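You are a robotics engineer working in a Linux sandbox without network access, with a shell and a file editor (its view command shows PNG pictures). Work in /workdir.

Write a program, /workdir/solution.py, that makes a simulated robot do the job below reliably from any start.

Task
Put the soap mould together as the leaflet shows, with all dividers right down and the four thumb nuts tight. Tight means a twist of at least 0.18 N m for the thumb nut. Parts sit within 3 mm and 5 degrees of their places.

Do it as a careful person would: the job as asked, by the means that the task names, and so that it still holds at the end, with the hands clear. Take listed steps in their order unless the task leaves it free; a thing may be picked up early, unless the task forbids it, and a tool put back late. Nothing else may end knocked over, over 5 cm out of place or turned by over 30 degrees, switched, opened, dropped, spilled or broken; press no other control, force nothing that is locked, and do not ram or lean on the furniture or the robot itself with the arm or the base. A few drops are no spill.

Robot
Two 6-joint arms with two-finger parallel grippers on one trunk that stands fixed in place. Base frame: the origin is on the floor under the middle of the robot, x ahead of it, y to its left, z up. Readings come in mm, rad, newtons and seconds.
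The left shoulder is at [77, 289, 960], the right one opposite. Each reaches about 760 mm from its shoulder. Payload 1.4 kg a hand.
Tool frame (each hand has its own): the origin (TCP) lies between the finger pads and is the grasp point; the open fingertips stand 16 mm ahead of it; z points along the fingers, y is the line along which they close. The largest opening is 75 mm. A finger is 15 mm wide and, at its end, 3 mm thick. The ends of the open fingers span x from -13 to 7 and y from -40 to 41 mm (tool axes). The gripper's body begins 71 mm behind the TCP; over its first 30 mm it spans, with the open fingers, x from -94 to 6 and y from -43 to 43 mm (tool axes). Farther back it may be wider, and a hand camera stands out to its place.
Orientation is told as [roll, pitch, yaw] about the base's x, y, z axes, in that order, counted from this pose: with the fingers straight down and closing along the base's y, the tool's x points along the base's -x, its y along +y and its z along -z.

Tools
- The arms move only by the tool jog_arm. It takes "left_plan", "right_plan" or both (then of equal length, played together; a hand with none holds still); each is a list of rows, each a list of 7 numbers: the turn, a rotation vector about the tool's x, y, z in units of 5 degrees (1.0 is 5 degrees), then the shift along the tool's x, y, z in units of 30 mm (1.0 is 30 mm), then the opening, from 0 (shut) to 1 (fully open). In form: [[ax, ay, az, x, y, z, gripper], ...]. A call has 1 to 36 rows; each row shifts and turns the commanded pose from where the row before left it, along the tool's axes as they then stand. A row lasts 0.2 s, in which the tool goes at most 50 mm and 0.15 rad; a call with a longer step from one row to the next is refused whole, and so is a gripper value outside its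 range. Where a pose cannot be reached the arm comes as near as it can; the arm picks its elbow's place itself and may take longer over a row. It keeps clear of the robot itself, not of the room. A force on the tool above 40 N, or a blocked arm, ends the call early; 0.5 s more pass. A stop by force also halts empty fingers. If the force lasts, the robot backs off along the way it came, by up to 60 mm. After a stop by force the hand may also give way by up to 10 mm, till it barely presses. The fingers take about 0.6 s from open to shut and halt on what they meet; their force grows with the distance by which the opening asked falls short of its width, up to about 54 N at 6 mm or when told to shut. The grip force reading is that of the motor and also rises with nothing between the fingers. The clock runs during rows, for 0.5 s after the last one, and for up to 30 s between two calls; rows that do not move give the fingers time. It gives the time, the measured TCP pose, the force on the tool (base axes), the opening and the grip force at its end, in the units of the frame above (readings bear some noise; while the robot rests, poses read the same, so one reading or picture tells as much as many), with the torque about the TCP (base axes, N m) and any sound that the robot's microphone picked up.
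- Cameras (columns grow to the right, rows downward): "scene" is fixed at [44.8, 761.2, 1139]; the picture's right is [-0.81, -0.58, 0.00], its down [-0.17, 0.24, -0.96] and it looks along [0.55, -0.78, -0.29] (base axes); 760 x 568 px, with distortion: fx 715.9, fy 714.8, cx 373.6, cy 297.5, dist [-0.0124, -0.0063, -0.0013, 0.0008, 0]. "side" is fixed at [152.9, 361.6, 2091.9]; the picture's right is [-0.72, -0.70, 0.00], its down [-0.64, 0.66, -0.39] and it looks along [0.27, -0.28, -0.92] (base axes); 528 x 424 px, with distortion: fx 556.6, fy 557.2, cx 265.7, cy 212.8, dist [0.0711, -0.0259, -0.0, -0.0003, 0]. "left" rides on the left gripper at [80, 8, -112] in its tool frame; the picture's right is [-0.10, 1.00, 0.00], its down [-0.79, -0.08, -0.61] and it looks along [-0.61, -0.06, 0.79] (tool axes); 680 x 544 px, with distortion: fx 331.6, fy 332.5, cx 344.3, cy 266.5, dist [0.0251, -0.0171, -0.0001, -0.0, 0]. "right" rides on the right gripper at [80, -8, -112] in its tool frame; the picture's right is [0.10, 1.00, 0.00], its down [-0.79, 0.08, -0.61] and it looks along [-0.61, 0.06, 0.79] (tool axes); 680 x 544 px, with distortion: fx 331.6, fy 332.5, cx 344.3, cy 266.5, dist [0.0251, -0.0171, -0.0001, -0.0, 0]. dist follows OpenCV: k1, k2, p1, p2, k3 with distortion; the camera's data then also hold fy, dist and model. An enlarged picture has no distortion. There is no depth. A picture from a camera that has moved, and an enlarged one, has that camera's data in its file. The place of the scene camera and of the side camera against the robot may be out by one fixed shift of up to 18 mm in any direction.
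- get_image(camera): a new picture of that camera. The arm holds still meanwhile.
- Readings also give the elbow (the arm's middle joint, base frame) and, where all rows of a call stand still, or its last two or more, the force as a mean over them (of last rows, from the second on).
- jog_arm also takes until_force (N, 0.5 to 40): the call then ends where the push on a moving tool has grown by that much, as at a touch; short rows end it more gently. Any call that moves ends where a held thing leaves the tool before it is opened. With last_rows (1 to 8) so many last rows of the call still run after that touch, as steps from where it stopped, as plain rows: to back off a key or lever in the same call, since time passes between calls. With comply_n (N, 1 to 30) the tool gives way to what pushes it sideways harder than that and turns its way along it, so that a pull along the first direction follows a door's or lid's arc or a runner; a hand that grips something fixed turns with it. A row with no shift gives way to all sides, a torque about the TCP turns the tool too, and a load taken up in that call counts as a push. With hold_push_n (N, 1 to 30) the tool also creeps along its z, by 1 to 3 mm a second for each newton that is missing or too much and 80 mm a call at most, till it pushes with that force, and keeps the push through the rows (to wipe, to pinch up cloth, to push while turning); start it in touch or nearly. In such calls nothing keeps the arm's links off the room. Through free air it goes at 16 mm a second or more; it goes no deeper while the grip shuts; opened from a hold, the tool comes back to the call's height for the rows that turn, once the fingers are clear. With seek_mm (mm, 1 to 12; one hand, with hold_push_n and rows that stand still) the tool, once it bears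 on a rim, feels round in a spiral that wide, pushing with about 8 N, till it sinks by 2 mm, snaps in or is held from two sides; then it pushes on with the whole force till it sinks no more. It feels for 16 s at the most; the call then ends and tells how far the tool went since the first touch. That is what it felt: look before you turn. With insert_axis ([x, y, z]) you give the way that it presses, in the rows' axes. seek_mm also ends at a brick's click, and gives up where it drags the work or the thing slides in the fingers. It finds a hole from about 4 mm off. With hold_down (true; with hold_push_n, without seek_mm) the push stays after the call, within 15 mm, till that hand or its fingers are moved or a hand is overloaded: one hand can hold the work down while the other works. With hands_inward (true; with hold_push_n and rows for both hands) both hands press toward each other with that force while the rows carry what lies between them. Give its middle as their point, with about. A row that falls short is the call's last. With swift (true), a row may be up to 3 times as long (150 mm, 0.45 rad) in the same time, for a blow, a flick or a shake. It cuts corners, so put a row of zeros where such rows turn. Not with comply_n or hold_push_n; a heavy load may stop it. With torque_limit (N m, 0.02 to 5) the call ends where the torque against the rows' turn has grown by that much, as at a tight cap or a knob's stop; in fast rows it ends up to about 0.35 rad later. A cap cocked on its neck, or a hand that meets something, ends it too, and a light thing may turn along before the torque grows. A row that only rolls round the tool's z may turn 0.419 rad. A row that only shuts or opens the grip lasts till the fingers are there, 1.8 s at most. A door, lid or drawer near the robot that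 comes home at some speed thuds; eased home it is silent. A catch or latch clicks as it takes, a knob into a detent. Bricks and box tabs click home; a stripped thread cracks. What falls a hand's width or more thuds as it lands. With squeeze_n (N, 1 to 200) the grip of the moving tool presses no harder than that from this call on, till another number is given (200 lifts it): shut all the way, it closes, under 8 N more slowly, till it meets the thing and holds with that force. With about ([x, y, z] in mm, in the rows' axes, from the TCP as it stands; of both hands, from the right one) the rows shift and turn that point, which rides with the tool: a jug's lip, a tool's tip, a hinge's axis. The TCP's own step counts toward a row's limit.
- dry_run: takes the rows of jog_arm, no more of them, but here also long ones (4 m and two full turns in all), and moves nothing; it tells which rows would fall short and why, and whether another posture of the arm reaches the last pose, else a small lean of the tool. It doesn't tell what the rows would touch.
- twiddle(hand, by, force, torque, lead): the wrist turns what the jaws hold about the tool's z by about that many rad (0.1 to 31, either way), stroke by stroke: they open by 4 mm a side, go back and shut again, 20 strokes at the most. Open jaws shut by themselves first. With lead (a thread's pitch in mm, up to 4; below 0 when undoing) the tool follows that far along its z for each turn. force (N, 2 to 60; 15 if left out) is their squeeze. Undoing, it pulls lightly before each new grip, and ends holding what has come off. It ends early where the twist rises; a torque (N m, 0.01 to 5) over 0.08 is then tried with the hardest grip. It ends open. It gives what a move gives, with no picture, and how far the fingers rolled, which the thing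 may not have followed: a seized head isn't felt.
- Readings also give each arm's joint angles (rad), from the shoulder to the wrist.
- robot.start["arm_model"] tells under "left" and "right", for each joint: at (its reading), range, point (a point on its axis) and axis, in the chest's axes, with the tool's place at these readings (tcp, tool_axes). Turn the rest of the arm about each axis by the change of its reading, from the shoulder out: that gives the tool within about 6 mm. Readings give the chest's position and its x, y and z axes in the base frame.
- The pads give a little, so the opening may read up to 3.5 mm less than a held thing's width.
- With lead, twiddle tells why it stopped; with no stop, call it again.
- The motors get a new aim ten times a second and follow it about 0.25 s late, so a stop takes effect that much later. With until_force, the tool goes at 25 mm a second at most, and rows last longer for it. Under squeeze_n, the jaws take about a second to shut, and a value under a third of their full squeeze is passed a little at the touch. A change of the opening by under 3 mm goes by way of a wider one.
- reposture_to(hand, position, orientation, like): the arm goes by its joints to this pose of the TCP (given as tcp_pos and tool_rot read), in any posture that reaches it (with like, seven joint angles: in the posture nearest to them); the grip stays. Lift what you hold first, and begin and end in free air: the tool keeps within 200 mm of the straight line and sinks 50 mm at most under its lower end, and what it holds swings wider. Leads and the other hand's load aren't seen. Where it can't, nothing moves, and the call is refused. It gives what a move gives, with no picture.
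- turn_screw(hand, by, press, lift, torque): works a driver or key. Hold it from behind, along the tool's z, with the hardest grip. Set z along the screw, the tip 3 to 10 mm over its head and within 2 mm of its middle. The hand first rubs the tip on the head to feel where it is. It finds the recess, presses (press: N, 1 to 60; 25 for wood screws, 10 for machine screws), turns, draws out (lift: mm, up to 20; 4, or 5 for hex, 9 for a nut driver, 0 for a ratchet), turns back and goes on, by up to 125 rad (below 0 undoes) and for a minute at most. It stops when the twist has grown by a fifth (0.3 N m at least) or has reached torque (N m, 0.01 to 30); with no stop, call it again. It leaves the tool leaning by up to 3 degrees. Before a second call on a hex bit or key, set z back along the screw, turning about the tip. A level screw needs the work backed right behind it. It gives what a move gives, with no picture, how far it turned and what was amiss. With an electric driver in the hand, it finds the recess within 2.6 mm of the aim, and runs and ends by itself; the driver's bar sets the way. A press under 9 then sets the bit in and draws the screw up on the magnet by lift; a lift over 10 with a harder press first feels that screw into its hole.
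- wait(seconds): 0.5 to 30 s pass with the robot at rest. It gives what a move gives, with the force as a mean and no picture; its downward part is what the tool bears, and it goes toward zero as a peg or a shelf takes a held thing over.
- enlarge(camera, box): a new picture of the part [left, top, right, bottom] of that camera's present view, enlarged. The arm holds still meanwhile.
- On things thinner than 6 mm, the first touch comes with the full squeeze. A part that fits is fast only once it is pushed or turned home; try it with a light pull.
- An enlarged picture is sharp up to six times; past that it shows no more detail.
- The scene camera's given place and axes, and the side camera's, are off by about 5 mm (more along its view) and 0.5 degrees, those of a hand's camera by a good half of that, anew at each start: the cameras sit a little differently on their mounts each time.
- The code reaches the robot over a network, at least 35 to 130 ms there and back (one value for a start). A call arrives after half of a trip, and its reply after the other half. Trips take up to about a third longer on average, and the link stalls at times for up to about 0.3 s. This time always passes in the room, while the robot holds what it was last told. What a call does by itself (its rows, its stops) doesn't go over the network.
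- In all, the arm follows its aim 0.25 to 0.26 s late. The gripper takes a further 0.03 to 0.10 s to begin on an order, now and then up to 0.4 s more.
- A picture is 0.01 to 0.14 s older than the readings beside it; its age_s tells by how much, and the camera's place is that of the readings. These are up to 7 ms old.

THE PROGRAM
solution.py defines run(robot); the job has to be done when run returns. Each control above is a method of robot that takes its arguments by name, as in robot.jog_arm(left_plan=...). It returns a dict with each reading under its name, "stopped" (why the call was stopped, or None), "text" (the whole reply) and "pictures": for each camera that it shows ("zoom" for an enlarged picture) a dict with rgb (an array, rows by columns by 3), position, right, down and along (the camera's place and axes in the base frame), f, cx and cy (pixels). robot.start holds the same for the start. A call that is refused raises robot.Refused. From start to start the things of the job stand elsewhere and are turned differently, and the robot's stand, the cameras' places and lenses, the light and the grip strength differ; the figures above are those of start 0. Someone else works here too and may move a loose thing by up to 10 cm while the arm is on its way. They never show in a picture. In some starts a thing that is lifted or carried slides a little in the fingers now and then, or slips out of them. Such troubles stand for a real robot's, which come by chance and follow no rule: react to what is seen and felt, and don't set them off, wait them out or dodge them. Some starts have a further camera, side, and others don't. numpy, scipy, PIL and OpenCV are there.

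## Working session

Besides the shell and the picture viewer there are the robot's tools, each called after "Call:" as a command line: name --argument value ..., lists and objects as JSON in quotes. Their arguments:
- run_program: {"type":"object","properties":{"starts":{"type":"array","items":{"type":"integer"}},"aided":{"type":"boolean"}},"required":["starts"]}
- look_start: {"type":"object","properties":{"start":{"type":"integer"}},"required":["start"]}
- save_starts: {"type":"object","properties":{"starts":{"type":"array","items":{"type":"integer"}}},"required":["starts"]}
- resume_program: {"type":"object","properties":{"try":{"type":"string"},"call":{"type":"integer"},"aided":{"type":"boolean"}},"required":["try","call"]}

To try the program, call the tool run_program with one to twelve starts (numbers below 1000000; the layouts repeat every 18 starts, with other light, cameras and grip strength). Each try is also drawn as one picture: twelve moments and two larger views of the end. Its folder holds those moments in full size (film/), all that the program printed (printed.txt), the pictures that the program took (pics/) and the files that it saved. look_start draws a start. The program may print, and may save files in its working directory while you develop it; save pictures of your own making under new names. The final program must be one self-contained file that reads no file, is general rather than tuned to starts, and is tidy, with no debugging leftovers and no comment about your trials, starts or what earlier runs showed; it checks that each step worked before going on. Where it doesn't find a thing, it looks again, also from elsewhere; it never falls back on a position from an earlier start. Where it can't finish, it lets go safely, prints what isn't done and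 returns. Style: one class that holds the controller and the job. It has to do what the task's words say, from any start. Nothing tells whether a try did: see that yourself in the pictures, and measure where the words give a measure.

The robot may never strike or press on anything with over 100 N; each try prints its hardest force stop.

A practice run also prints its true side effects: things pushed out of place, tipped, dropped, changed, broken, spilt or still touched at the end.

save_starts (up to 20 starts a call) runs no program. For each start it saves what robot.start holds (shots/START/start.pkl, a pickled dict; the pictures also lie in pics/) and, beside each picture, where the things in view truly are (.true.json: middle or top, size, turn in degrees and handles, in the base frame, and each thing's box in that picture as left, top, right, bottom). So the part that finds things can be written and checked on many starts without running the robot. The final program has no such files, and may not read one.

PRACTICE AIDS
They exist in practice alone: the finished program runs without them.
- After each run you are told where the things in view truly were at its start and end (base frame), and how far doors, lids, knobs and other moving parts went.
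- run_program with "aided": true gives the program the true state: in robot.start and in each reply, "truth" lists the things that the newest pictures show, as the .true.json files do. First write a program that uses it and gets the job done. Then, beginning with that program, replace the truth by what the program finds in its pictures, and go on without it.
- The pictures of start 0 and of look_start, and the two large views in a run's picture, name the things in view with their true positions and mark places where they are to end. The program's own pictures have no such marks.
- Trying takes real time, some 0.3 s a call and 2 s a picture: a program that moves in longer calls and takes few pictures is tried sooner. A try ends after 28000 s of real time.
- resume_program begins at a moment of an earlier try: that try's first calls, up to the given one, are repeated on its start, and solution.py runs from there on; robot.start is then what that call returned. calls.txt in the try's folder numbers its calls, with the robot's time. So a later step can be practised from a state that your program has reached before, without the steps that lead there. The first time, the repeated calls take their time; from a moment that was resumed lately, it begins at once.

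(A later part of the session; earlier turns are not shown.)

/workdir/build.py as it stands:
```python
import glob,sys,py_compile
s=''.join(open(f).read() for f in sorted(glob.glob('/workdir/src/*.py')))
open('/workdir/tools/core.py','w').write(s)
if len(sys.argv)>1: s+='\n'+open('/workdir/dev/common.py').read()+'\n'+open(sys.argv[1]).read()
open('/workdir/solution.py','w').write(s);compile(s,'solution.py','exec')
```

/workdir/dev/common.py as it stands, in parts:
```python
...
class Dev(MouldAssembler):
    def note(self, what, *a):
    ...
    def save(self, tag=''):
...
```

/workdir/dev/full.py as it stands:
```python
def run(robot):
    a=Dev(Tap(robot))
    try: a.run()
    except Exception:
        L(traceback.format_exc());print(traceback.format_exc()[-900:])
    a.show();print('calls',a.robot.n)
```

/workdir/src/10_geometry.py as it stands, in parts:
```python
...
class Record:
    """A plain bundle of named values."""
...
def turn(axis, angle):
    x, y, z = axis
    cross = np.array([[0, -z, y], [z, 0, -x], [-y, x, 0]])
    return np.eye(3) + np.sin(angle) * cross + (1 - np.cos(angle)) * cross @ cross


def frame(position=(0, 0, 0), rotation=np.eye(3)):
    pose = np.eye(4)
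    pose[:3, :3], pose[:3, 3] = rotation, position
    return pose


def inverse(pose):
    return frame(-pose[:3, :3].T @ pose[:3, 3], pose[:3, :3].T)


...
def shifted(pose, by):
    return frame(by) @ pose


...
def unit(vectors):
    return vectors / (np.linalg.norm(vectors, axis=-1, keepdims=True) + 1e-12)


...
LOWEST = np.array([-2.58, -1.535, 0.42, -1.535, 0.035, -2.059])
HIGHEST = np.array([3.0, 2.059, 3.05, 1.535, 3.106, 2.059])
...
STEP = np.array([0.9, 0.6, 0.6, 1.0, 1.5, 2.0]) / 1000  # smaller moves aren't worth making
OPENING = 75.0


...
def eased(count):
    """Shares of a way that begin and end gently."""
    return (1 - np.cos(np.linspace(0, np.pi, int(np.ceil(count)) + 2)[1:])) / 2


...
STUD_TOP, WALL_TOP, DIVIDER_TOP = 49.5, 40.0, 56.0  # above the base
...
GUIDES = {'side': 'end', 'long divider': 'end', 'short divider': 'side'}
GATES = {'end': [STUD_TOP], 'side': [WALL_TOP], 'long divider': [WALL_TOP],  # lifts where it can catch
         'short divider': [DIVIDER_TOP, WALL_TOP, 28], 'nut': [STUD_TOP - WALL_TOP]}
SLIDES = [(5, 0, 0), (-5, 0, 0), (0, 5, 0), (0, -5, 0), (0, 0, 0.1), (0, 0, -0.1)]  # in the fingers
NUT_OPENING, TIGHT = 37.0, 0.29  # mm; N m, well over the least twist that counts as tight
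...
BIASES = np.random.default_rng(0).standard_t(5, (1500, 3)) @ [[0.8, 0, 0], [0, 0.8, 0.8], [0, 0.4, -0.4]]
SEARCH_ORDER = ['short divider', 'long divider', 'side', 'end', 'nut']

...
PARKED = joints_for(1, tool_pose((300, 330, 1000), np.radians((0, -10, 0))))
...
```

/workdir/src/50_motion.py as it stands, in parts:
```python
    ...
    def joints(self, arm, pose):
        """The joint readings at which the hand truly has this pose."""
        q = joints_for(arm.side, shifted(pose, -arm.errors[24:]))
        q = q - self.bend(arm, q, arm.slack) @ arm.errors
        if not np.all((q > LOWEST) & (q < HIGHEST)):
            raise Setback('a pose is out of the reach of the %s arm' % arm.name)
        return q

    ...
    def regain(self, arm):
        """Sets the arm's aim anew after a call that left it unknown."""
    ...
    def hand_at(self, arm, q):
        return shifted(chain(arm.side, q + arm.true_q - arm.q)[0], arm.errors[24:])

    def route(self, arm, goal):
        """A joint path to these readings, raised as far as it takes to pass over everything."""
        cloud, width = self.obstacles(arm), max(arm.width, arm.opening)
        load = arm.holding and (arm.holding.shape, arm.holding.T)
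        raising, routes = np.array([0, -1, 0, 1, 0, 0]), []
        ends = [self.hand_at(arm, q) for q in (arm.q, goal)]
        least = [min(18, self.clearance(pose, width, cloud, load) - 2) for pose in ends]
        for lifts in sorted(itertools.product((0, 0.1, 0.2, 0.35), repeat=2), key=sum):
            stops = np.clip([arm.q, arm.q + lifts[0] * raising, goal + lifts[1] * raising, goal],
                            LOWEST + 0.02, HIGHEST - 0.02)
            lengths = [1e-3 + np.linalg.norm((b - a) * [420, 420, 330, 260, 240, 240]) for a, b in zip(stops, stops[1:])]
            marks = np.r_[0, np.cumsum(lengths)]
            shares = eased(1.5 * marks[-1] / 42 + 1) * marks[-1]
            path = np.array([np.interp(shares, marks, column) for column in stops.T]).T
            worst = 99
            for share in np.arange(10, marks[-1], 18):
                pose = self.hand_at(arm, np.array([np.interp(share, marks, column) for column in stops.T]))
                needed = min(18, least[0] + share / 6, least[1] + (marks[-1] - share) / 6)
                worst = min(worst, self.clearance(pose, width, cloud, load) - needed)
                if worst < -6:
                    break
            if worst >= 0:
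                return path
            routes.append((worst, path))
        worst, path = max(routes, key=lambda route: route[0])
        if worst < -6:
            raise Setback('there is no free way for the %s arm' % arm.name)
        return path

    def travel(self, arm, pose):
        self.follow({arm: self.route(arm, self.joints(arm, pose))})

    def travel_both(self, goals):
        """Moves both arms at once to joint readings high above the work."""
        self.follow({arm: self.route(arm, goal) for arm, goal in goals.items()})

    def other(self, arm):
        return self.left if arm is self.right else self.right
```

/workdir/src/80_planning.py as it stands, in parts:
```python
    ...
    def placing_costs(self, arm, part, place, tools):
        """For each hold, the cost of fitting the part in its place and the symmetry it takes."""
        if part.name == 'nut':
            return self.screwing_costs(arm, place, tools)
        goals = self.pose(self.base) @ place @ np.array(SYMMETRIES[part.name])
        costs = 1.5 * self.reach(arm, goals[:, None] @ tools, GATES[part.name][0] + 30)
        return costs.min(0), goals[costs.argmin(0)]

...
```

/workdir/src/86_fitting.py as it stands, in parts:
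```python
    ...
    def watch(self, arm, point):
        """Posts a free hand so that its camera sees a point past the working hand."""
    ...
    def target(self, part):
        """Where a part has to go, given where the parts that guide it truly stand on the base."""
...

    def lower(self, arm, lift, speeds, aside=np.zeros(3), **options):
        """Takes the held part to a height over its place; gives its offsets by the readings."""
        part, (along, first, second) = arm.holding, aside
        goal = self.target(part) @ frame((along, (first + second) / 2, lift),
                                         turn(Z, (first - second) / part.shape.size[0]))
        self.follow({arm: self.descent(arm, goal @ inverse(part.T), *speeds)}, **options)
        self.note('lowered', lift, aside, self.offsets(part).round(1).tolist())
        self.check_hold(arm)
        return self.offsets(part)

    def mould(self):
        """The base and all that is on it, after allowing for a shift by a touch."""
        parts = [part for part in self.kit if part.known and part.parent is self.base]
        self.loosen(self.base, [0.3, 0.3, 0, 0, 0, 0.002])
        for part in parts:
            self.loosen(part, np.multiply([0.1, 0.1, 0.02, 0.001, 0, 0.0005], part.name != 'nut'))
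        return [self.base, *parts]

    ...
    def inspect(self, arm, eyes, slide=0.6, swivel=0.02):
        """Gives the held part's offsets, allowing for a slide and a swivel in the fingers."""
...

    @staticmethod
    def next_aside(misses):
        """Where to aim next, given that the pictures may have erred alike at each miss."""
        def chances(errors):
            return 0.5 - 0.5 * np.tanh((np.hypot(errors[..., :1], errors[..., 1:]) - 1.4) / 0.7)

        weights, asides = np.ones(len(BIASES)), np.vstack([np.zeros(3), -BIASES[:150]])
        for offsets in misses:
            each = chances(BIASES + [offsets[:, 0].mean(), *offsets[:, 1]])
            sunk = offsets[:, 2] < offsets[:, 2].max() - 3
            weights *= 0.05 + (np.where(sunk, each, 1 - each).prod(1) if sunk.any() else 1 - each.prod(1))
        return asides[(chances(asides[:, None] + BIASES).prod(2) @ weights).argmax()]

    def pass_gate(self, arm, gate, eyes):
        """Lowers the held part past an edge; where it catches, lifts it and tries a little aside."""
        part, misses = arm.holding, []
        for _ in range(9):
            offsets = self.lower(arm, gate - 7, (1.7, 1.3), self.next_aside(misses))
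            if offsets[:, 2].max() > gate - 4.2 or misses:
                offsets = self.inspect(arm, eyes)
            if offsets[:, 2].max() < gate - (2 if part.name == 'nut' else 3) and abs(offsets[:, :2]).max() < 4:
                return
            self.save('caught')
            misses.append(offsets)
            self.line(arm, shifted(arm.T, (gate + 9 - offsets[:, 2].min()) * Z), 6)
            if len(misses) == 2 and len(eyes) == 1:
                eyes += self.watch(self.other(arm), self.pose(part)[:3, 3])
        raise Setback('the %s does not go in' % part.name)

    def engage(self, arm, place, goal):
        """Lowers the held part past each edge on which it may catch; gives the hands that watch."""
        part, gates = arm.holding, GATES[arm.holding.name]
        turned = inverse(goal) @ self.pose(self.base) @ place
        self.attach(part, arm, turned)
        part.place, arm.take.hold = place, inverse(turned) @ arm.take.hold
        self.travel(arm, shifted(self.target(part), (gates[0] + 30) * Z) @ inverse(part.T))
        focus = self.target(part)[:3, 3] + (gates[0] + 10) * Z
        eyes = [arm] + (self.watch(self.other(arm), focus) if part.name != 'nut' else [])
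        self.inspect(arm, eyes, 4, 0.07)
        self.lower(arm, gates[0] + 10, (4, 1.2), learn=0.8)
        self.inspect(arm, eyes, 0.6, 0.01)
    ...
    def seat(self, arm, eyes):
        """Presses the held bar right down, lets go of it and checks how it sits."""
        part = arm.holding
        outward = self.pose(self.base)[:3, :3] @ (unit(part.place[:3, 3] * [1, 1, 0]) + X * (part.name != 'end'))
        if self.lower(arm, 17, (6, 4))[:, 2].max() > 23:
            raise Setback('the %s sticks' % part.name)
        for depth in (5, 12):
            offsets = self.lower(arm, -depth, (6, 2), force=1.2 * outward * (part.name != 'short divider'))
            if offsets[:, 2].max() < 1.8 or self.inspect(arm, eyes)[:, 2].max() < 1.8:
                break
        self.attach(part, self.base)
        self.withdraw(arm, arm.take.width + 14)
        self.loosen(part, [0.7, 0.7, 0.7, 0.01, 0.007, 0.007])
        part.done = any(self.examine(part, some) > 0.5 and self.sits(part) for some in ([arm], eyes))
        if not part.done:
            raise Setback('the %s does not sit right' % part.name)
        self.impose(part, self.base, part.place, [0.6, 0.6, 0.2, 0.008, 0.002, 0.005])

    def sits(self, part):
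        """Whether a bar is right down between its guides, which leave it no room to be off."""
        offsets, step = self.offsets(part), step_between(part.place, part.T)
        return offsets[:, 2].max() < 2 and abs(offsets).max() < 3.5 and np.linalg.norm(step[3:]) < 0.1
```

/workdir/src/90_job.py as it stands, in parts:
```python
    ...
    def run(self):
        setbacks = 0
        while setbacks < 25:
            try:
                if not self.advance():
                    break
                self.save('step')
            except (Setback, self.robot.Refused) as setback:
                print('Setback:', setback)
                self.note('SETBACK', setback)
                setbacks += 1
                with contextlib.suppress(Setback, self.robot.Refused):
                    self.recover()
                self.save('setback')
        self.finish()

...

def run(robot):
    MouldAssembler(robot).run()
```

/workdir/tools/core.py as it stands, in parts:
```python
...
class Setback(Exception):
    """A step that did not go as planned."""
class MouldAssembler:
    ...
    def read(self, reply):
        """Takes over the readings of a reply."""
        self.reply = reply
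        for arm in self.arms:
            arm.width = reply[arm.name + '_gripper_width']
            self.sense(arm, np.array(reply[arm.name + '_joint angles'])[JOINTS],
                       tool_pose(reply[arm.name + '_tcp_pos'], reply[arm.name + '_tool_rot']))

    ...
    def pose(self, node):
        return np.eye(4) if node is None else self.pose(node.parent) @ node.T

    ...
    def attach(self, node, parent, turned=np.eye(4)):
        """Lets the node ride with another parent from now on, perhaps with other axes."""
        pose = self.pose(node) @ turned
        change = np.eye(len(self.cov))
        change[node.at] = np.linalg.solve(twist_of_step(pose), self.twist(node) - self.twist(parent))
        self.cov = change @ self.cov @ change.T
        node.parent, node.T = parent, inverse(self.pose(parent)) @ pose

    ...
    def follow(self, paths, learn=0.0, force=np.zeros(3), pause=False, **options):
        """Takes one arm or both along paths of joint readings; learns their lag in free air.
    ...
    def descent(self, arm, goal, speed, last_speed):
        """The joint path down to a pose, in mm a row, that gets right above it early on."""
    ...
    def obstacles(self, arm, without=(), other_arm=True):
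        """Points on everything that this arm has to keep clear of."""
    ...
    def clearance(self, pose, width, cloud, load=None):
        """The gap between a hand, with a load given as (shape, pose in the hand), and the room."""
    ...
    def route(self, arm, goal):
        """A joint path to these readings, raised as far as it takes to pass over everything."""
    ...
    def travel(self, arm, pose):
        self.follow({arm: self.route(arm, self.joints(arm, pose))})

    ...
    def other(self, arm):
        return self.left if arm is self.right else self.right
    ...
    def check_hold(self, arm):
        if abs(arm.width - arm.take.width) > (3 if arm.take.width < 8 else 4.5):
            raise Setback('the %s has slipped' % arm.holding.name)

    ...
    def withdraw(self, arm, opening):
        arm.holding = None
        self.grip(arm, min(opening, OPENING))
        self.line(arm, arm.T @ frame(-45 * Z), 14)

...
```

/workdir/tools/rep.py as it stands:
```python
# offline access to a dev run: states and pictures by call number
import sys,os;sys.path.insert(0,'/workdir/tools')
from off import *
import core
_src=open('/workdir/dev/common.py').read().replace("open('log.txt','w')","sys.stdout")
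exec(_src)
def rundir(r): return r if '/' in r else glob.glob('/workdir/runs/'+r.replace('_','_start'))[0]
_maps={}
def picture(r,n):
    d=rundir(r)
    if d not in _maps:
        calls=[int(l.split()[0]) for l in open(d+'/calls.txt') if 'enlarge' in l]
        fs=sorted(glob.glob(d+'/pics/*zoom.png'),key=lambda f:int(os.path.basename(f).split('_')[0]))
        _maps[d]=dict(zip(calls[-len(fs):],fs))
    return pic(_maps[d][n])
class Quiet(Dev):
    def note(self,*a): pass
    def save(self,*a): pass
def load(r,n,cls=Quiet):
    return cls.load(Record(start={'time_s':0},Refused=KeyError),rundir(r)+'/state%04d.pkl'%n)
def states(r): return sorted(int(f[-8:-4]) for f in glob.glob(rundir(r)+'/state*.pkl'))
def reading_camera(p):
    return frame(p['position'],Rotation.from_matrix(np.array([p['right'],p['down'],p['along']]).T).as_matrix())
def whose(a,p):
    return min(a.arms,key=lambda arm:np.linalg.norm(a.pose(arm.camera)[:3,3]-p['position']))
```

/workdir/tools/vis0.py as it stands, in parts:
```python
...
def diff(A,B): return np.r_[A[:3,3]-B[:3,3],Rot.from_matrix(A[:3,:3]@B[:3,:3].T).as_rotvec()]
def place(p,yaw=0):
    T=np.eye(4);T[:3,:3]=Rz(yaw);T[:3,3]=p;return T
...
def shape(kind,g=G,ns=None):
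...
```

```bash
cd /workdir && python3 - <<'EOF'
p='src/10_geometry.py';s=open(p).read()
old=s[s.index("GATES = {"):s.index("SLIDES = ")]
new='''

def stage(gate, lifts, along=0.0, matters=(0, 0, 0)):
    """A step of a part's way in.

    It names the height of an edge on which the part may catch, how high each of its two feet is to
    be over that edge, a shift along the part, and which errors (see BIASES) would make it catch.
    """
    return Record(gate=gate, lifts=np.add(gate, lifts), along=along, matters=np.array(matters))


# Long bars go in one foot first; between grooves, that foot then makes room for the other.
BETWEEN_ENDS = [stage(WALL_TOP, (9, 18), -1.3), stage(WALL_TOP, (-6, 3), -1.3, (0, 1, 0)),
                stage(WALL_TOP, (-14, -6), 1.3, (0, 0, 1))]
STAGES = {
    'end': [stage(STUD_TOP, (9, 18)), stage(STUD_TOP, (-6, 3), 0, (1, 1, 0)),
            stage(STUD_TOP, (-14, -6), 0, (0.5, 0, 1))],
    'side': BETWEEN_ENDS, 'long divider': BETWEEN_ENDS,
    'short divider': [stage(DIVIDER_TOP, (9, 9)), stage(DIVIDER_TOP, (-7, -7), 0, (1, 0, 0)),
                      stage(WALL_TOP, (-7, -7), 0, (0, 0.7, 0.7)), stage(28, (-7, -7), 0, (0, 0.7, 0.7))],
    'nut': [stage(STUD_TOP - WALL_TOP, (9, 9)), stage(STUD_TOP - WALL_TOP, (-7, -7), 0, (1, 0.7, 0.7))]}
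'''
s=s.replace(old,new)
open(p,'w').write(s)
p='src/80_planning.py';s=open(p).read()
s=s.replace("GATES[part.name][0] + 30","STAGES[part.name][0].lifts.mean() + 20")
open(p,'w').write(s)
p='src/86_fitting.py';s=open(p).read()
old=s[s.index("    def lower("):s.index("    def mould(")]
new='''    def poised(self, part, step, aside=np.zeros(3)):
        """The hand's pose at a stage of the held part's way in, a little aside as given."""
        length, _, height = part.shape.size
        rotation = turn(Z, (aside[1] - aside[2]) / length) @ turn(Y, (step.lifts[1] - step.lifts[0]) / length)
        sole = frame((step.along + aside[0], aside[1:].mean(), step.lifts.mean() - height / 2), rotation)
        return self.target(part) @ sole @ frame(height / 2 * Z) @ inverse(part.T)

    def lower(self, arm, step, speeds, aside=np.zeros(3), **options):
        """Takes the held part to a stage; gives its offsets by the readings."""
        part = arm.holding
        self.follow({arm: self.descent(arm, self.poised(part, step, aside), *speeds)}, **options)
        self.note('lowered', step.lifts, aside, self.offsets(part).round(1).tolist())
        self.check_hold(arm)
        return self.offsets(part)

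'''
s=s.replace(old,new)
old=s[s.index("    @staticmethod\n    def next_aside("):s.index("        self.attach(part, self.base)\n        self.withdraw(")]
new='''    @staticmethod
    def chance_at(step, errors):
        """How likely a part passes a stage with these errors."""
        return 0.5 - 0.5 * np.tanh((np.linalg.norm(errors * step.matters, axis=-1) - 1.3) / 0.7)

    def best_aside(self, step, weights):
        """Where to aim, given how likely each of the pictures' possible errors is by now."""
        mean = -weights @ BIASES / weights.sum()
        asides = np.where(step.matters > 0, np.vstack([mean, -BIASES[:150]]), mean)
        return asides[(self.chance_at(step, asides[:, None] + BIASES) @ weights).argmax()]

    def feel_way(self, arm, eyes):
        """Lowers the held part stage by stage; where it catches, lifts it and tries a little aside."""
        part, weights = arm.holding, np.ones(len(BIASES))
        for back, step in zip(STAGES[part.name], STAGES[part.name][1:]):
            entering, enough = step.lifts < step.gate, step.gate - (2 if part.name == 'nut' else 3)
            for attempt in itertools.count():
                aside = self.best_aside(step, weights)
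                if attempt:
                    self.lower(arm, back, (3, 3), aside + attempt / 3 * step.along * X)
                offsets = self.lower(arm, step, (1.7, 1.3), aside + attempt / 3 * step.along * X)
                if attempt or offsets[entering, 2].max() > step.gate - 4.2:
                    offsets = self.inspect(arm, eyes)
                entered = offsets[entering, 2].max() < enough and abs(offsets[:, :2]).max() < 4.5
                chances = self.chance_at(step, BIASES + [offsets[0, 0], *offsets[:, 1]])
                weights *= 0.1 + (chances if entered else 1 - chances)
                if entered:
                    break
                self.save('caught')
                if attempt == 6:
                    raise Setback('the %s does not go in' % part.name)
                if attempt == 1 and len(eyes) == 1:
                    eyes += self.watch(self.other(arm), self.pose(part)[:3, 3])

    def engage(self, arm, place, goal):
        """Brings the held part over its place and into its guides; gives the hands that watch."""
        part, first = arm.holding, STAGES[arm.holding.name][0]
        turned = inverse(goal) @ self.pose(self.base) @ place
        self.attach(part, arm, turned)
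        part.place, arm.take.hold = place, inverse(turned) @ arm.take.hold
        self.travel(arm, shifted(self.poised(part, first), 19 * Z))
        focus = self.target(part)[:3, 3] + (first.gate + 10) * Z
        eyes = [arm] + (self.watch(self.other(arm), focus) if part.name != 'nut' else [])
        self.inspect(arm, eyes, 4, 0.07)
        self.lower(arm, first, (4, 1.2), learn=0.8)
        self.inspect(arm, eyes, 0.6, 0.01)
        self.feel_way(arm, eyes)
        return eyes

    def seat(self, arm, eyes):
        """Presses the held bar right down, lets go of it and checks how it sits."""
        part = arm.holding
        outward = self.pose(self.base)[:3, :3] @ (unit(part.place[:3, 3] * [1, 1, 0]) + X * (part.name != 'end'))
        if self.lower(arm, stage(0, (16, 16)), (5, 4))[:, 2].max() > 23:
            raise Setback('the %s sticks' % part.name)
        for depth in (-5, -12):
            offsets = self.lower(arm, stage(0, (depth, depth)), (6, 2),
                                 force=1.2 * outward * (part.name != 'short divider'))
            if offsets[:, 2].max() < 1.8 or self.inspect(arm, eyes)[:, 2].max() < 1.8:
                break
'''
s=s.replace(old,new)
open(p,'w').write(s)
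EOF
grep -n GATES src/*.py tools/t9.py; python3 build.py dev/full.py; cat tools/t9.py tools/off.py
```

```text
from t7 import *
MouldAssembler.note=lambda *a:None
def desc(take):
    T=take.hold;pad=T@[0,0,8,1]
    return '%s x%.0f z%.0f lean%.0f roll%.0f op%.0f c%.1f'%(take.arm.name[0],pad[0],abs(pad[2]),np.degrees(np.arcsin(T[0,2])),np.degrees(take.roll),take.opening,take.cost)
def ready(s):
    a=world(s);a.put(a.base,a.ground,a.base_ways()[0][-1],np.ones(6));return a
if __name__=='__main__':
  for s in map(int,sys.argv[1:]):
    a=ready(s);print('== layout',s,a.pose(a.base)[:2,3])
    for kind,places in PLACES.items():
        if kind=='nut' and not hasattr(a,'screwing_costs'): continue
        for place in places:
            t=time.time();out=[]
            for leg in range(4):
                parts=[p for p in a.kit if p.name==kind and not p.done];take=a.plan(parts,place)
                if take is None: out.append('NONE');p=parts[0];break
                out.append(desc(take));p=take.part
                if take.direct: break
                st=a.stopover(take,a.spots(p),a.endings(p,place))
                if st is None:
                    c,pose,t2=a.meeting(take,a.endings(p,place));t2.roll=0;t2.cost=c;out.append('HAND %s %s'%(pose[:3,3].round(),desc(t2)))
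                    if t2.direct: break
                    take=t2;st=a.stopover(take,a.spots(p),a.endings(p,place))
                a.put(p,a.ground,st[1],np.ones(6));out.append('@%s'%st[1][:3,3].round())
            a.put(p,a.base,a.pose(a.base)@place,np.ones(6));p.done=True
            print('  ',kind,(a.pose(a.base)@place)[:2,3].round(),' | '.join(out),'%.1fs'%(time.time()-t),flush=True)
# offline helpers
import sys;sys.path.insert(0,'/workdir/tools')
from core import *
import pickle,json,glob,time
np.set_printoptions(suppress=True,linewidth=200,precision=2)
KIND={'mould base':'base','mould end':'end','mould side':'side','long divider':'long divider','short divider':'short divider','thumb nut':'nut','mould kit board':'board'}
def truth(s):
    th={}
    for f in glob.glob(f'/workdir/shots/{s%18}/pics/*.true.json'):
        for t in json.load(open(f))['things']: th[(t['name'],tuple(t['centre']))]=t
    out=[]
    for k in sorted(th):
        t=th[k]
        if t['name'] not in KIND: continue
        kind=KIND[t['name']];p=np.array(t['centre']);p[2]={'base':761.5,'board':746}.get(kind,p[2])
        out.append((kind,frame(p,turn(Z,np.radians(t['yaw'])+np.pi*(kind in('end','side')))),t['tilt']))
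    return sorted(out,key=lambda t:(t[0]!='board',t[0]!='base'))
def pic(f):
    j=json.load(open(f[:-4]+'.json'));j['rgb']=cv2.imread(f)[:,:,::-1].copy();return j
def survey(s):
    run=sorted(glob.glob(f'/workdir/runs/0[01][09]_start{s}'))[-1]
    L=pickle.load(open(run+'/log.pkl','rb'));fs=sorted(glob.glob(run+'/pics/*zoom.png'));out=[]
    for e in L:
        if e['kind']=='jog': last=e['r']
        else: out.append((e['cam'],last,pic(fs.pop(0))))
    return Record(start=pickle.load(open(f'/workdir/shots/{s}/start.pkl','rb'))),out
def draw(a,v,sc=1,parts=None,mask=True):
    im=cv2.resize(v.rgb[:,:,::-1],None,fx=sc,fy=sc,interpolation=cv2.INTER_CUBIC if sc>1 else cv2.INTER_AREA);so=a.solids()
    for b in parts or [p for p in a.parts if p.known]:
        s=a.edges_in(v,b,so)
        if s is None: continue
        for p,t,k in zip((s.spots+.5)*sc-.5,s.tangents,s.bold): cv2.line(im,tuple(((p-t)*16).astype(int).tolist()),tuple(((p+t)*16).astype(int).tolist()),(0,255,0) if k else(255,0,255),1,cv2.LINE_AA,4)
    if mask: cv2.drawContours(im,[(c*sc).astype(int) for c in cv2.findContours(v.blocked,cv2.RETR_LIST,cv2.CHAIN_APPROX_SIMPLE)[0]],-1,(0,0,255),1)
    return im
def sheet(ims,cols,out):
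    h=max(i.shape[0] for i in ims);w=max(i.shape[1] for i in ims);M=np.zeros((-(-len(ims)//cols)*h,cols*w,3),np.uint8)
    for k,i in enumerate(ims): r,c=divmod(k,cols);M[r*h:r*h+i.shape[0],c*w:c*w+i.shape[1]]=i
    cv2.imwrite(out,M)
```

```bash
cd /workdir/tools && cat t7.py; cat > t20.py <<'EOF'
from rep import *
def why(a,arm):
    load=arm.holding and (arm.holding.shape,arm.holding.T);w=max(arm.width,arm.opening)
    print(arm.name,arm.q,arm.T[:3,3],'holding',arm.holding and arm.holding.name,'clear',a.clearance(arm.T,w,a.obstacles(arm),load),'without other',a.clearance(arm.T,w,a.obstacles(arm,(),False),load))
for r,n in (('018_14',581),('018_2',66),('018_2',304)):
    a=load(r,n)
    for arm in a.arms:
        why(a,arm)
        try: print('  park',len(a.route(arm,PARKED)))
        except Setback as e: print('  ',e)
EOF
python3 t20.py; tail -12 ../runs/018_start14/log.txt | cut -c1-150 | head -3;  sed -n '/^574 /,/^582 /p' ../runs/018_start14/log.txt | cut -c1-150 | head -14
```

```text
from off import *
def world(s):
    robot,S=survey(s);a=MouldAssembler(robot);tr=truth(s);left=list(a.parts)
    for k,T,tilt in tr:
        p=[p for p in left if p.name==k][0];left.remove(p);a.put(p,a.ground,T@frame(rotation=turn(X,np.radians(tilt)*(tilt>8))),np.ones(6));p.known=True
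    return a
if __name__=='__main__':
  for s in range(18):
    a=world(s);t=time.time();clouds={arm:a.obstacles(arm,[a.base],False) for arm in a.arms}
    for n,poses in enumerate(a.base_ways()):
        ways=[[a.stud_way(arm,st,poses,clouds[arm]) for st in STUDS] for arm in a.arms]
        pairs=[(l,r) for l,r in itertools.product(*ways) if l and r and min(x[1,3]-y[1,3] for x,y in zip(l.tools,r.tools))>150]
        if pairs: break
    cloud=np.vstack([carry(a.pose(p),p.shape.skin) for p in a.parts if p is not a.base])
    print(s,n,a.pose(a.base)[:2,3],poses[-1][:2,3],'%.0f'%np.degrees(wrapped(heading(poses[-1])-heading(a.pose(a.base)))),[(l.cost.round(2),r.cost.round(2)) for l,r in pairs],'gap %.0f'%min(box_distance(carry(inverse(p),cloud),np.array([[(-140,-100,-99),(140,100,99)]])) for p in poses),round(time.time()-t,1))
left [0.44 0.61 1.57 0.97 1.52 0.44] [370.46 116.02 842.  ] holding None clear 3.0271790389662527 without other 7.697790001700014
  park 18
right [ 0.67  0.18  1.81  0.36  1.1  -0.49] [376.37  14.7  962.74] holding None clear 17.194019750102093 without other 146.76275584657833
  park 18
left [-0.12 -0.11  1.83  1.24  1.55 -0.11] [302.32 327.45 998.5 ] holding None clear 242.9189028005302 without other 242.9189028005302
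  park 3
right [-0.13  1.07  1.03  0.41  1.05 -0.49] [ 659.56 -317.31  800.16] holding end clear 18.229709277813768 without other 18.229709277813768
   there is no free way for the right arm
left [ 0.51  0.92  0.87  1.11  1.2  -1.01] [496.67  20.72 877.34] holding None clear 18.287981367002942 without other 46.516668233315045
  park 25
right [ 0.45 -0.03  2.07  0.32  1.28 -0.22] [403.37 -97.55 964.  ] holding None clear 30.08533008531129 without other 187.0737165357316
  park 15
   base True [405.7  80.9 762. ] [ -0.4   0.1 -88.5] 0 
   end True [408.  -41.5 781.5] [0.2 0.4 1.4] 202.2 DONE
   end True [403.7 202.7 781.5] [  -0.9   -0.2 -178.9] 60.0 DONE
574 914.8 look right sh 0.95/82 ba 0.85/44
574 914.8 seen right [[-0.0, -0.4, 32.5], [-0.0, -0.2, 32.5]] [ 0.98 -0.59  9.42 -0.    0.    0.  ]
575 917.6   go l 8 [ 0 -5 -1  6 -3  0] [  0   5   5 -11   0   0] [-0.5 -0.3  2.2]
575 917.6 lowered 22 [[0.2, -0.1, 20.0], [0.2, -0.0, 19.9]]
576 917.6 look right sh 0.94/71 ba 0.85/39 SHAKEN long divider table
576 917.6 seen right [[0.2, -0.1, 20.0], [0.2, -0.0, 20.0]] [ 1.06 -0.52  9.46 -0.    0.    0.  ]
577 920.6   go l 8 [ -2   5  12 -19   3   0] [  0  14  10 -24   0   0] [ 0.2  1.5 -4.8]
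577 920.6 lowered -5 [[0.4, -0.4, -0.5], [0.4, -0.4, -0.3]]
578 920.6 look right sh 0.93/53 ba 0.91/30 SHAKEN long divider table
578 920.6 seen right [[0.6, -0.2, 0.0], [0.6, -0.2, 0.1]] [ 1.21 -0.36  9.77  0.    0.    0.  ]
580 924.2   go l 6 [  1  10 -23  27  -1   1] [  0 -16 -21  37   0   0] [-0.1 -0.5  2.1]
581 924.2 look left ba 0.63/74
581 924.2 released [[0.7, 0.3, -0.1], [0.7, 0.5, -0.2]] [ 0.25 -1.61 -0.16  0.01 -0.   -0.  ]
581 saved step
```

```bash
cd /workdir && python3 - <<'EOF'
p='src/50_motion.py';s=open(p).read()
old=s[s.index("    def route("):s.index("    def other(")]
new='''    def route(self, arm, goal):
        """A joint path to these readings, raised as far as it takes to pass over everything."""
        cloud, width, routes = self.obstacles(arm), max(arm.width, arm.opening), []
        load = arm.holding and (arm.holding.shape, arm.holding.T)
        least = [self.clearance(self.hand_at(arm, q), width, cloud, load) - 2 for q in (arm.q, goal)]
        for detour in DETOURS:
            stops = np.clip([arm.q, *(detour + [arm.q, goal]), goal], LOWEST + 0.02, HIGHEST - 0.02)
            marks = np.cumsum(np.r_[0, 1e-3 + np.linalg.norm(np.diff(stops, axis=0) * LEVERS, axis=1)])
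            worst = 99
            for share in np.arange(10, marks[-1], 18):
                pose = self.hand_at(arm, np.array([np.interp(share, marks, column) for column in stops.T]))
                needed = min(18, least[0] + share / 6, least[1] + (marks[-1] - share) / 6)
                worst = min(worst, self.clearance(pose, width, cloud, load) - needed)
                if worst < -6:
                    break
            shares = eased(1.5 * marks[-1] / 42 + 1) * marks[-1]
            routes.append((worst, np.array([np.interp(shares, marks, column) for column in stops.T]).T))
            if max(route[0] for route in routes) > (0 if len(routes) < 16 else -6):
                return max(routes, key=lambda route: route[0])[1]
        raise Setback('there is no free way for the %s arm' % arm.name)

    def travel(self, arm, pose):
        self.travel_both({arm: self.joints(arm, pose)})

    def travel_both(self, goals):
        """Takes the arms to joint readings, both at once unless one has to make way first."""
        while goals:
            paths = {}
            for arm, goal in goals.items():
                with contextlib.suppress(Setback):
                    paths[arm] = self.route(arm, goal)
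            if not paths:
                raise Setback('there is no free way for the %s arm' % arm.name)
            self.follow(paths)
            for arm in paths:
                if abs(goals.pop(arm) - arm.q).max() > 0.06:
                    self.regain(arm)
                    self.follow({arm: self.route(arm, paths[arm][-1])})

'''
s=s.replace(old,new);open(p,'w').write(s)
p='src/10_geometry.py';s=open(p).read()
s=s.replace("OPENING = 75.0\n","""LEVERS = np.array([420, 420, 330, 260, 240, 240])  # about how far each joint moves hand and load
OPENING = 75.0

# How the joints may leave the straight way after its start and before its end: raised, or at random.
DETOURS = np.vstack([np.array(sorted(itertools.product((0, 0.1, 0.2, 0.35), repeat=2), key=sum))[..., None]
                     * [0, -1, 0, 1, 0, 0],
                     np.random.default_rng(0).random((120, 2, 3)) @ [[0, -0.6, 0, 0.6, 0, 0], [0, -0.7, 0.7, 0, 0, 0],
                                                                     [-0.4, 0, 0, 0, 0, -0.4]]])
""");open(p,'w').write(s)
p='src/90_job.py';s=open(p).read()
s=s.replace("while setbacks < 25:","while setbacks < PATIENCE:");open(p,'w').write(s)
p='src/10_geometry.py';s=open(p).read()
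s=s.replace("SEARCH_ORDER =","PATIENCE = 25  # setbacks\nSEARCH_ORDER =");open(p,'w').write(s)
EOF
sed -i 's/^def run(robot):/PATIENCE=5\ndef run(robot):/' dev/full.py; python3 build.py dev/full.py; cd tools; python3 t20.py | grep -v clear; cd ..; (sleep 90; for i in 1 2 3; do top -b -n 2 -d 20 | awk '/^top/{k++} k==2' | head -11 | tail -9; done) > v/top.txt 2>&1 &
```

```text
  park 18
  park 18
  park 3
  park 62
  park 25
  park 15
```

Call:
run_program --starts '[1,5]'

```text
start 1: the program ran to its end; ended at 1237 s after 522 calls; force stops 0; side effects: none; picture: runs/020_start1/film.png
truly, at the start (base frame, mm): mould base middle [477.0, 75.0, 779.0], turned -90.0 degrees; mould end middle [694.0, -196.0, 764.0], turned 160.0 degrees; mould side middle [680.0, 426.0, 764.0], turned 59.0 degrees; short divider middle [406.0, 318.0, 774.0], turned -90.0 degrees; mould end middle [419.0, -387.0, 764.0], turned 67.0 degrees; mould side middle [546.0, 373.0, 766.0], turned -90.0 degrees; short divider middle [406.0, -162.0, 774.0], turned -90.0 degrees; long divider middle [486.0, 373.0, 774.0], turned -90.0 degrees; thumb nut middle [495.0, -112.0, 755.0], turned -46.0 degrees; thumb nut middle [476.0, -187.0, 755.0], turned -90.0 degrees; thumb nut middle [476.0, -247.0, 755.0], turned -90.0 degrees; thumb nut middle [622.0, -313.0, 755.0], turned -131.0 degrees; mould kit board middle [506.0, 78.0, 752.0], turned -90.0 degrees
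truly, at the end (base frame, mm): mould base middle [429.0, 54.0, 779.0], turned -86.0 degrees; mould end middle [421.0, 175.0, 782.0], turned 4.0 degrees; mould side middle [369.0, 51.0, 782.0], turned 94.0 degrees; short divider middle [428.0, 93.0, 790.0], turned -176.0 degrees; mould end middle [438.0, -67.0, 782.0], turned -176.0 degrees; mould side middle [490.0, 59.0, 782.0], turned -86.0 degrees; short divider middle [433.0, 18.0, 790.0], turned -176.0 degrees; long divider middle [430.0, 55.0, 790.0], turned 94.0 degrees; thumb nut middle [519.0, -61.0, 811.0], turned 20.0 degrees; thumb nut middle [356.0, -73.0, 811.0], turned -50.0 degrees; thumb nut middle [502.0, 180.0, 811.0], turned -126.0 degrees; thumb nut middle [339.0, 169.0, 811.0], turned -66.0 degrees; mould kit board middle [506.0, 78.0, 752.0], turned -90.0 degrees
Setback: the end does not go in
Setback: the nut is not where it was
The mould is assembled and its nuts are tight.
calls 522

start 5: the program ran to its end; ended at 1498 s after 644 calls; force stops 0; side effects: none; picture: runs/020_start5/film.png
truly, at the start (base frame, mm): mould base middle [516.0, 29.0, 779.0], turned 84.0 degrees; mould end middle [630.0, -357.0, 766.0], turned -96.0 degrees; mould side middle [606.0, 323.0, 766.0], turned -90.0 degrees; short divider middle [406.0, 268.0, 774.0], turned -90.0 degrees; mould end middle [571.0, -323.0, 766.0], turned 87.0 degrees; mould side middle [546.0, 323.0, 766.0], turned -90.0 degrees; short divider middle [406.0, -212.0, 774.0], turned -90.0 degrees; long divider middle [486.0, 323.0, 774.0], turned -90.0 degrees; thumb nut middle [546.0, -174.0, 755.0], turned -126.0 degrees; thumb nut middle [476.0, -237.0, 755.0], turned -90.0 degrees; thumb nut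 middle [436.0, -304.0, 755.0], turned 37.0 degrees; thumb nut middle [500.0, -388.0, 755.0], turned -18.0 degrees; mould kit board middle [506.0, 28.0, 752.0], turned -90.0 degrees
truly, at the end (base frame, mm): mould base middle [432.0, 7.0, 779.0], turned 95.0 degrees; mould end middle [420.0, 127.0, 782.0], turned 5.0 degrees; mould side middle [371.0, 1.0, 782.0], turned 96.0 degrees; short divider middle [428.0, 44.0, 790.0], turned -175.0 degrees; mould end middle [443.0, -114.0, 782.0], turned -174.0 degrees; mould side middle [492.0, 12.0, 782.0], turned -84.0 degrees; short divider middle [435.0, -30.0, 790.0], turned -174.0 degrees; long divider middle [432.0, 6.0, 790.0], turned -85.0 degrees; thumb nut middle [524.0, -106.0, 811.0], turned -108.0 degrees; thumb nut middle [361.0, -121.0, 811.0], turned -61.0 degrees; thumb nut middle [339.0, 120.0, 811.0], turned 86.0 degrees; thumb nut middle [503.0, 135.0, 811.0], turned 23.0 degrees; mould kit board middle [506.0, 28.0, 752.0], turned -90.0 degrees
Setback: the side has slipped
Setback: the side has slipped
Setback: the arm was stopped: stopped in row 7 (left hand): the held thing left the tool; the commanded pose is now the measured one
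Setback: the nut does not go in
The mould is assembled and its nuts are tight.
calls 644
```

```bash
cd /workdir; cp -r src bak/src_020
cat v/top.txt | cut -c1-90 | head -12; cat > tools/sumlog.py <<'EOF'
import sys,glob,re
for r in sys.argv[1:]:
    d=glob.glob('/workdir/runs/'+r.replace('_','_start'))[0];print('==',r);caught=0;t0=0;looks=0;strokes=0;tw=[];rel=''
    for l in open(d+'/log.txt'):
        w=l.split()
        if len(w)<3: continue
        if w[1]=='saved':
            caught+=w[2]=='caught'
            if w[2] in('step','setback'):
                print('   %s t=%.0f (+%.0f) caught %d looks %d'%(w[0],t,t-t0,caught,looks),'strokes %d'%strokes if strokes else '',tw or '',rel);t0=t;caught=looks=strokes=0;tw=[];rel=''
            continue
        try: t=float(w[1])
        except ValueError: 
            if w[0]=='!!': print(l.strip()[:150])
            continue
        looks+=w[2]=='look';strokes+=w[2]=='stroke'
        if w[2]=='seen': rel=l[l.index('[['):l.index(']]')+2]
        if w[2]=='tighten': tw=[w[3],w[4]]
        if w[2] in('plan','SETBACK','found'): print(re.sub(r'(\.\d\d)\d+',r'\1',' '.join(w))[:130])
EOF
python3 tools/sumlog.py 020_1
```

```text
%Cpu(s):  8.7 us,  0.8 sy,  0.0 ni, 90.1 id,  0.1 wa,  0.0 hi,  0.0 si,  0.3 st 
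MiB Mem :   3984.7 total,   3321.7 free,    579.2 used,    308.6 buff/cache     
MiB Swap:      0.0 total,      0.0 free,      0.0 used.   3405.6 avail Mem 

  PID USER      PR  NI    VIRT    RES    SHR S  %CPU  %MEM     TIME+ COMMAND
 6012 agent     20   0  524800 146208  53020 S   8.7   3.6   0:01.75 python3.13
 6018 agent     20   0  525412 146844  53076 S   8.5   3.6   0:01.70 python3.13
    1 root      10 -10   68936  16100   9960 S   0.5   0.4   0:58.89 process_a+
  438 root      20   0   23960  18348   5644 S   0.4   0.4   1:27.70 python3.13
%Cpu(s): 12.8 us,  0.8 sy,  0.0 ni, 85.8 id,  0.0 wa,  0.0 hi,  0.0 si,  0.5 st 
MiB Mem :   3984.7 total,   3365.1 free,    540.3 used,    304.1 buff/cache     
MiB Swap:      0.0 total,      0.0 free,      0.0 used.   3444.5 avail Mem 
== 020_1
12 15.4 found short divider 0.94
12 15.4 found short divider 0.92
12 15.4 found long divider 0.8
12 15.4 found side 0.87
12 15.4 found side 0.85
12 15.4 found end 0.93
12 15.4 found end 0.87
12 15.4 found nut 0.94
12 15.4 found nut 0.88
12 15.4 found nut 0.95
12 15.4 found nut 0.88
   12 t=15 (+15) caught 0 looks 6   
   25 t=60 (+44) caught 0 looks 4   
25 59.6 plan end right True 0.3 0.0 [ 0. -0. -7.] -0.20
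   32 t=79 (+19) caught 0 looks 1   
66 130.7 SETBACK the end does not go in
   67 t=133 (+54) caught 7 looks 18   [[0.7, 1.0, 48.8], [0.9, 2.1, 56.9]]
   81 t=156 (+23) caught 0 looks 5   [[-0.9, -1.2, 0.2], [-0.9, -1.1, 0.2]]
81 155.5 plan end right False 2.6 0.0 [ 0. -0. -7.] -0.83
   87 t=170 (+15) caught 0 looks 1   
   92 t=182 (+12) caught 0 looks 1   
92 182.5 plan end left True 0.0 0.0 [ 0. -0. -7.] 0.0
   98 t=201 (+19) caught 0 looks 1   
   112 t=230 (+29) caught 0 looks 5   [[-1.2, -0.8, -0.6], [-1.2, -1.2, 0.3]]
112 230.5 plan side left True 1.5 0.0 [0. 0. 7.] -0.20
   118 t=248 (+17) caught 0 looks 1   
   134 t=274 (+26) caught 0 looks 7   [[2.7, -0.8, 0.6], [2.7, -1.4, -0.9]]
134 273.8 plan side left False 3.7 -0.20 [ 0. -0. -13.] 0.83
   141 t=296 (+22) caught 0 looks 1   
   146 t=308 (+12) caught 0 looks 1   
146 307.8 plan side left True 0.0 0.0 [ 0. -0. -7.] 0.0
   152 t=326 (+18) caught 0 looks 1   
   172 t=360 (+34) caught 1 looks 9   [[-1.4, -0.9, 0.4], [-1.4, -0.9, 0.7]]
172 359.6 plan long divider left True 0.3 0.0 [ 0. 0. 15.] 0.20
   179 t=382 (+22) caught 0 looks 1   
   194 t=414 (+32) caught 0 looks 5   [[1.4, 0.7, 0.4], [1.4, 0.9, 0.2]]
194 414.4 plan short divider right True 0.8 0.0 [-26. 0. 15.] 0.20
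   200 t=432 (+18) caught 0 looks 1   
   215 t=465 (+33) caught 0 looks 5   [[0.1, -0.1, 0.1], [0.1, -0.1, 0.1]]
215 464.9 plan short divider left True 0.8 0.0 [-26. 0. 15.] 0.20
   222 t=486 (+21) caught 0 looks 1   
   237 t=518 (+32) caught 0 looks 5   [[-0.1, -0.3, -0.0], [-0.1, -0.6, -0.0]]
237 518.4 plan nut right True 0.8 0.0 [-0.31 0.53 4.8 ] 0.12
   243 t=538 (+20) caught 0 looks 1   
   301 t=679 (+141) caught 0 looks 5 strokes 11 ['0.11', '0.29'] [[-1.0, 1.0, 6.7], [-1.0, 1.1, 6.8]]
301 678.7 plan nut right True 0.8 0.0 [-0.58 0.21 4.8 ] 0.24
   306 t=690 (+11) caught 0 looks 1   
   357 t=821 (+132) caught 0 looks 5 strokes 11 ['0.11', '0.3'] [[-0.5, 0.7, 6.7], [-0.5, 0.7, 6.7]]
357 821.3 plan nut right False 3.4 0.0 [-0.58 -0.21 4.8 ] 0.24
360 825.9 SETBACK the nut is not where it was
   361 t=832 (+10) caught 0 looks 2   
373 847.0 found nut 0.95
   373 t=847 (+15) caught 0 looks 8   
373 847.0 plan nut right False 3.4 0.0 [-0.58 0.21 4.8 ] 0.24
   379 t=863 (+16) caught 0 looks 1   
   384 t=873 (+10) caught 0 looks 1   
384 872.7 plan nut left True 1.4 0.0 [-1.98 0. 5.93] 0.52
   390 t=893 (+20) caught 0 looks 1   
   447 t=1045 (+152) caught 2 looks 8 strokes 11 ['0.1', '0.29'] [[-0.1, -0.8, 5.9], [-0.1, -0.7, 5.8]]
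447 1044.6 plan nut right True 1.8 0.0 [-1.86 0.68 5.93] 0.48
   453 t=1060 (+16) caught 0 looks 1   
   520 t=1230 (+170) caught 0 looks 7 strokes 20 ['0.1', '0.28'] [[-0.7, 0.4, 6.4], [-0.7, 0.4, 6.5]]
```

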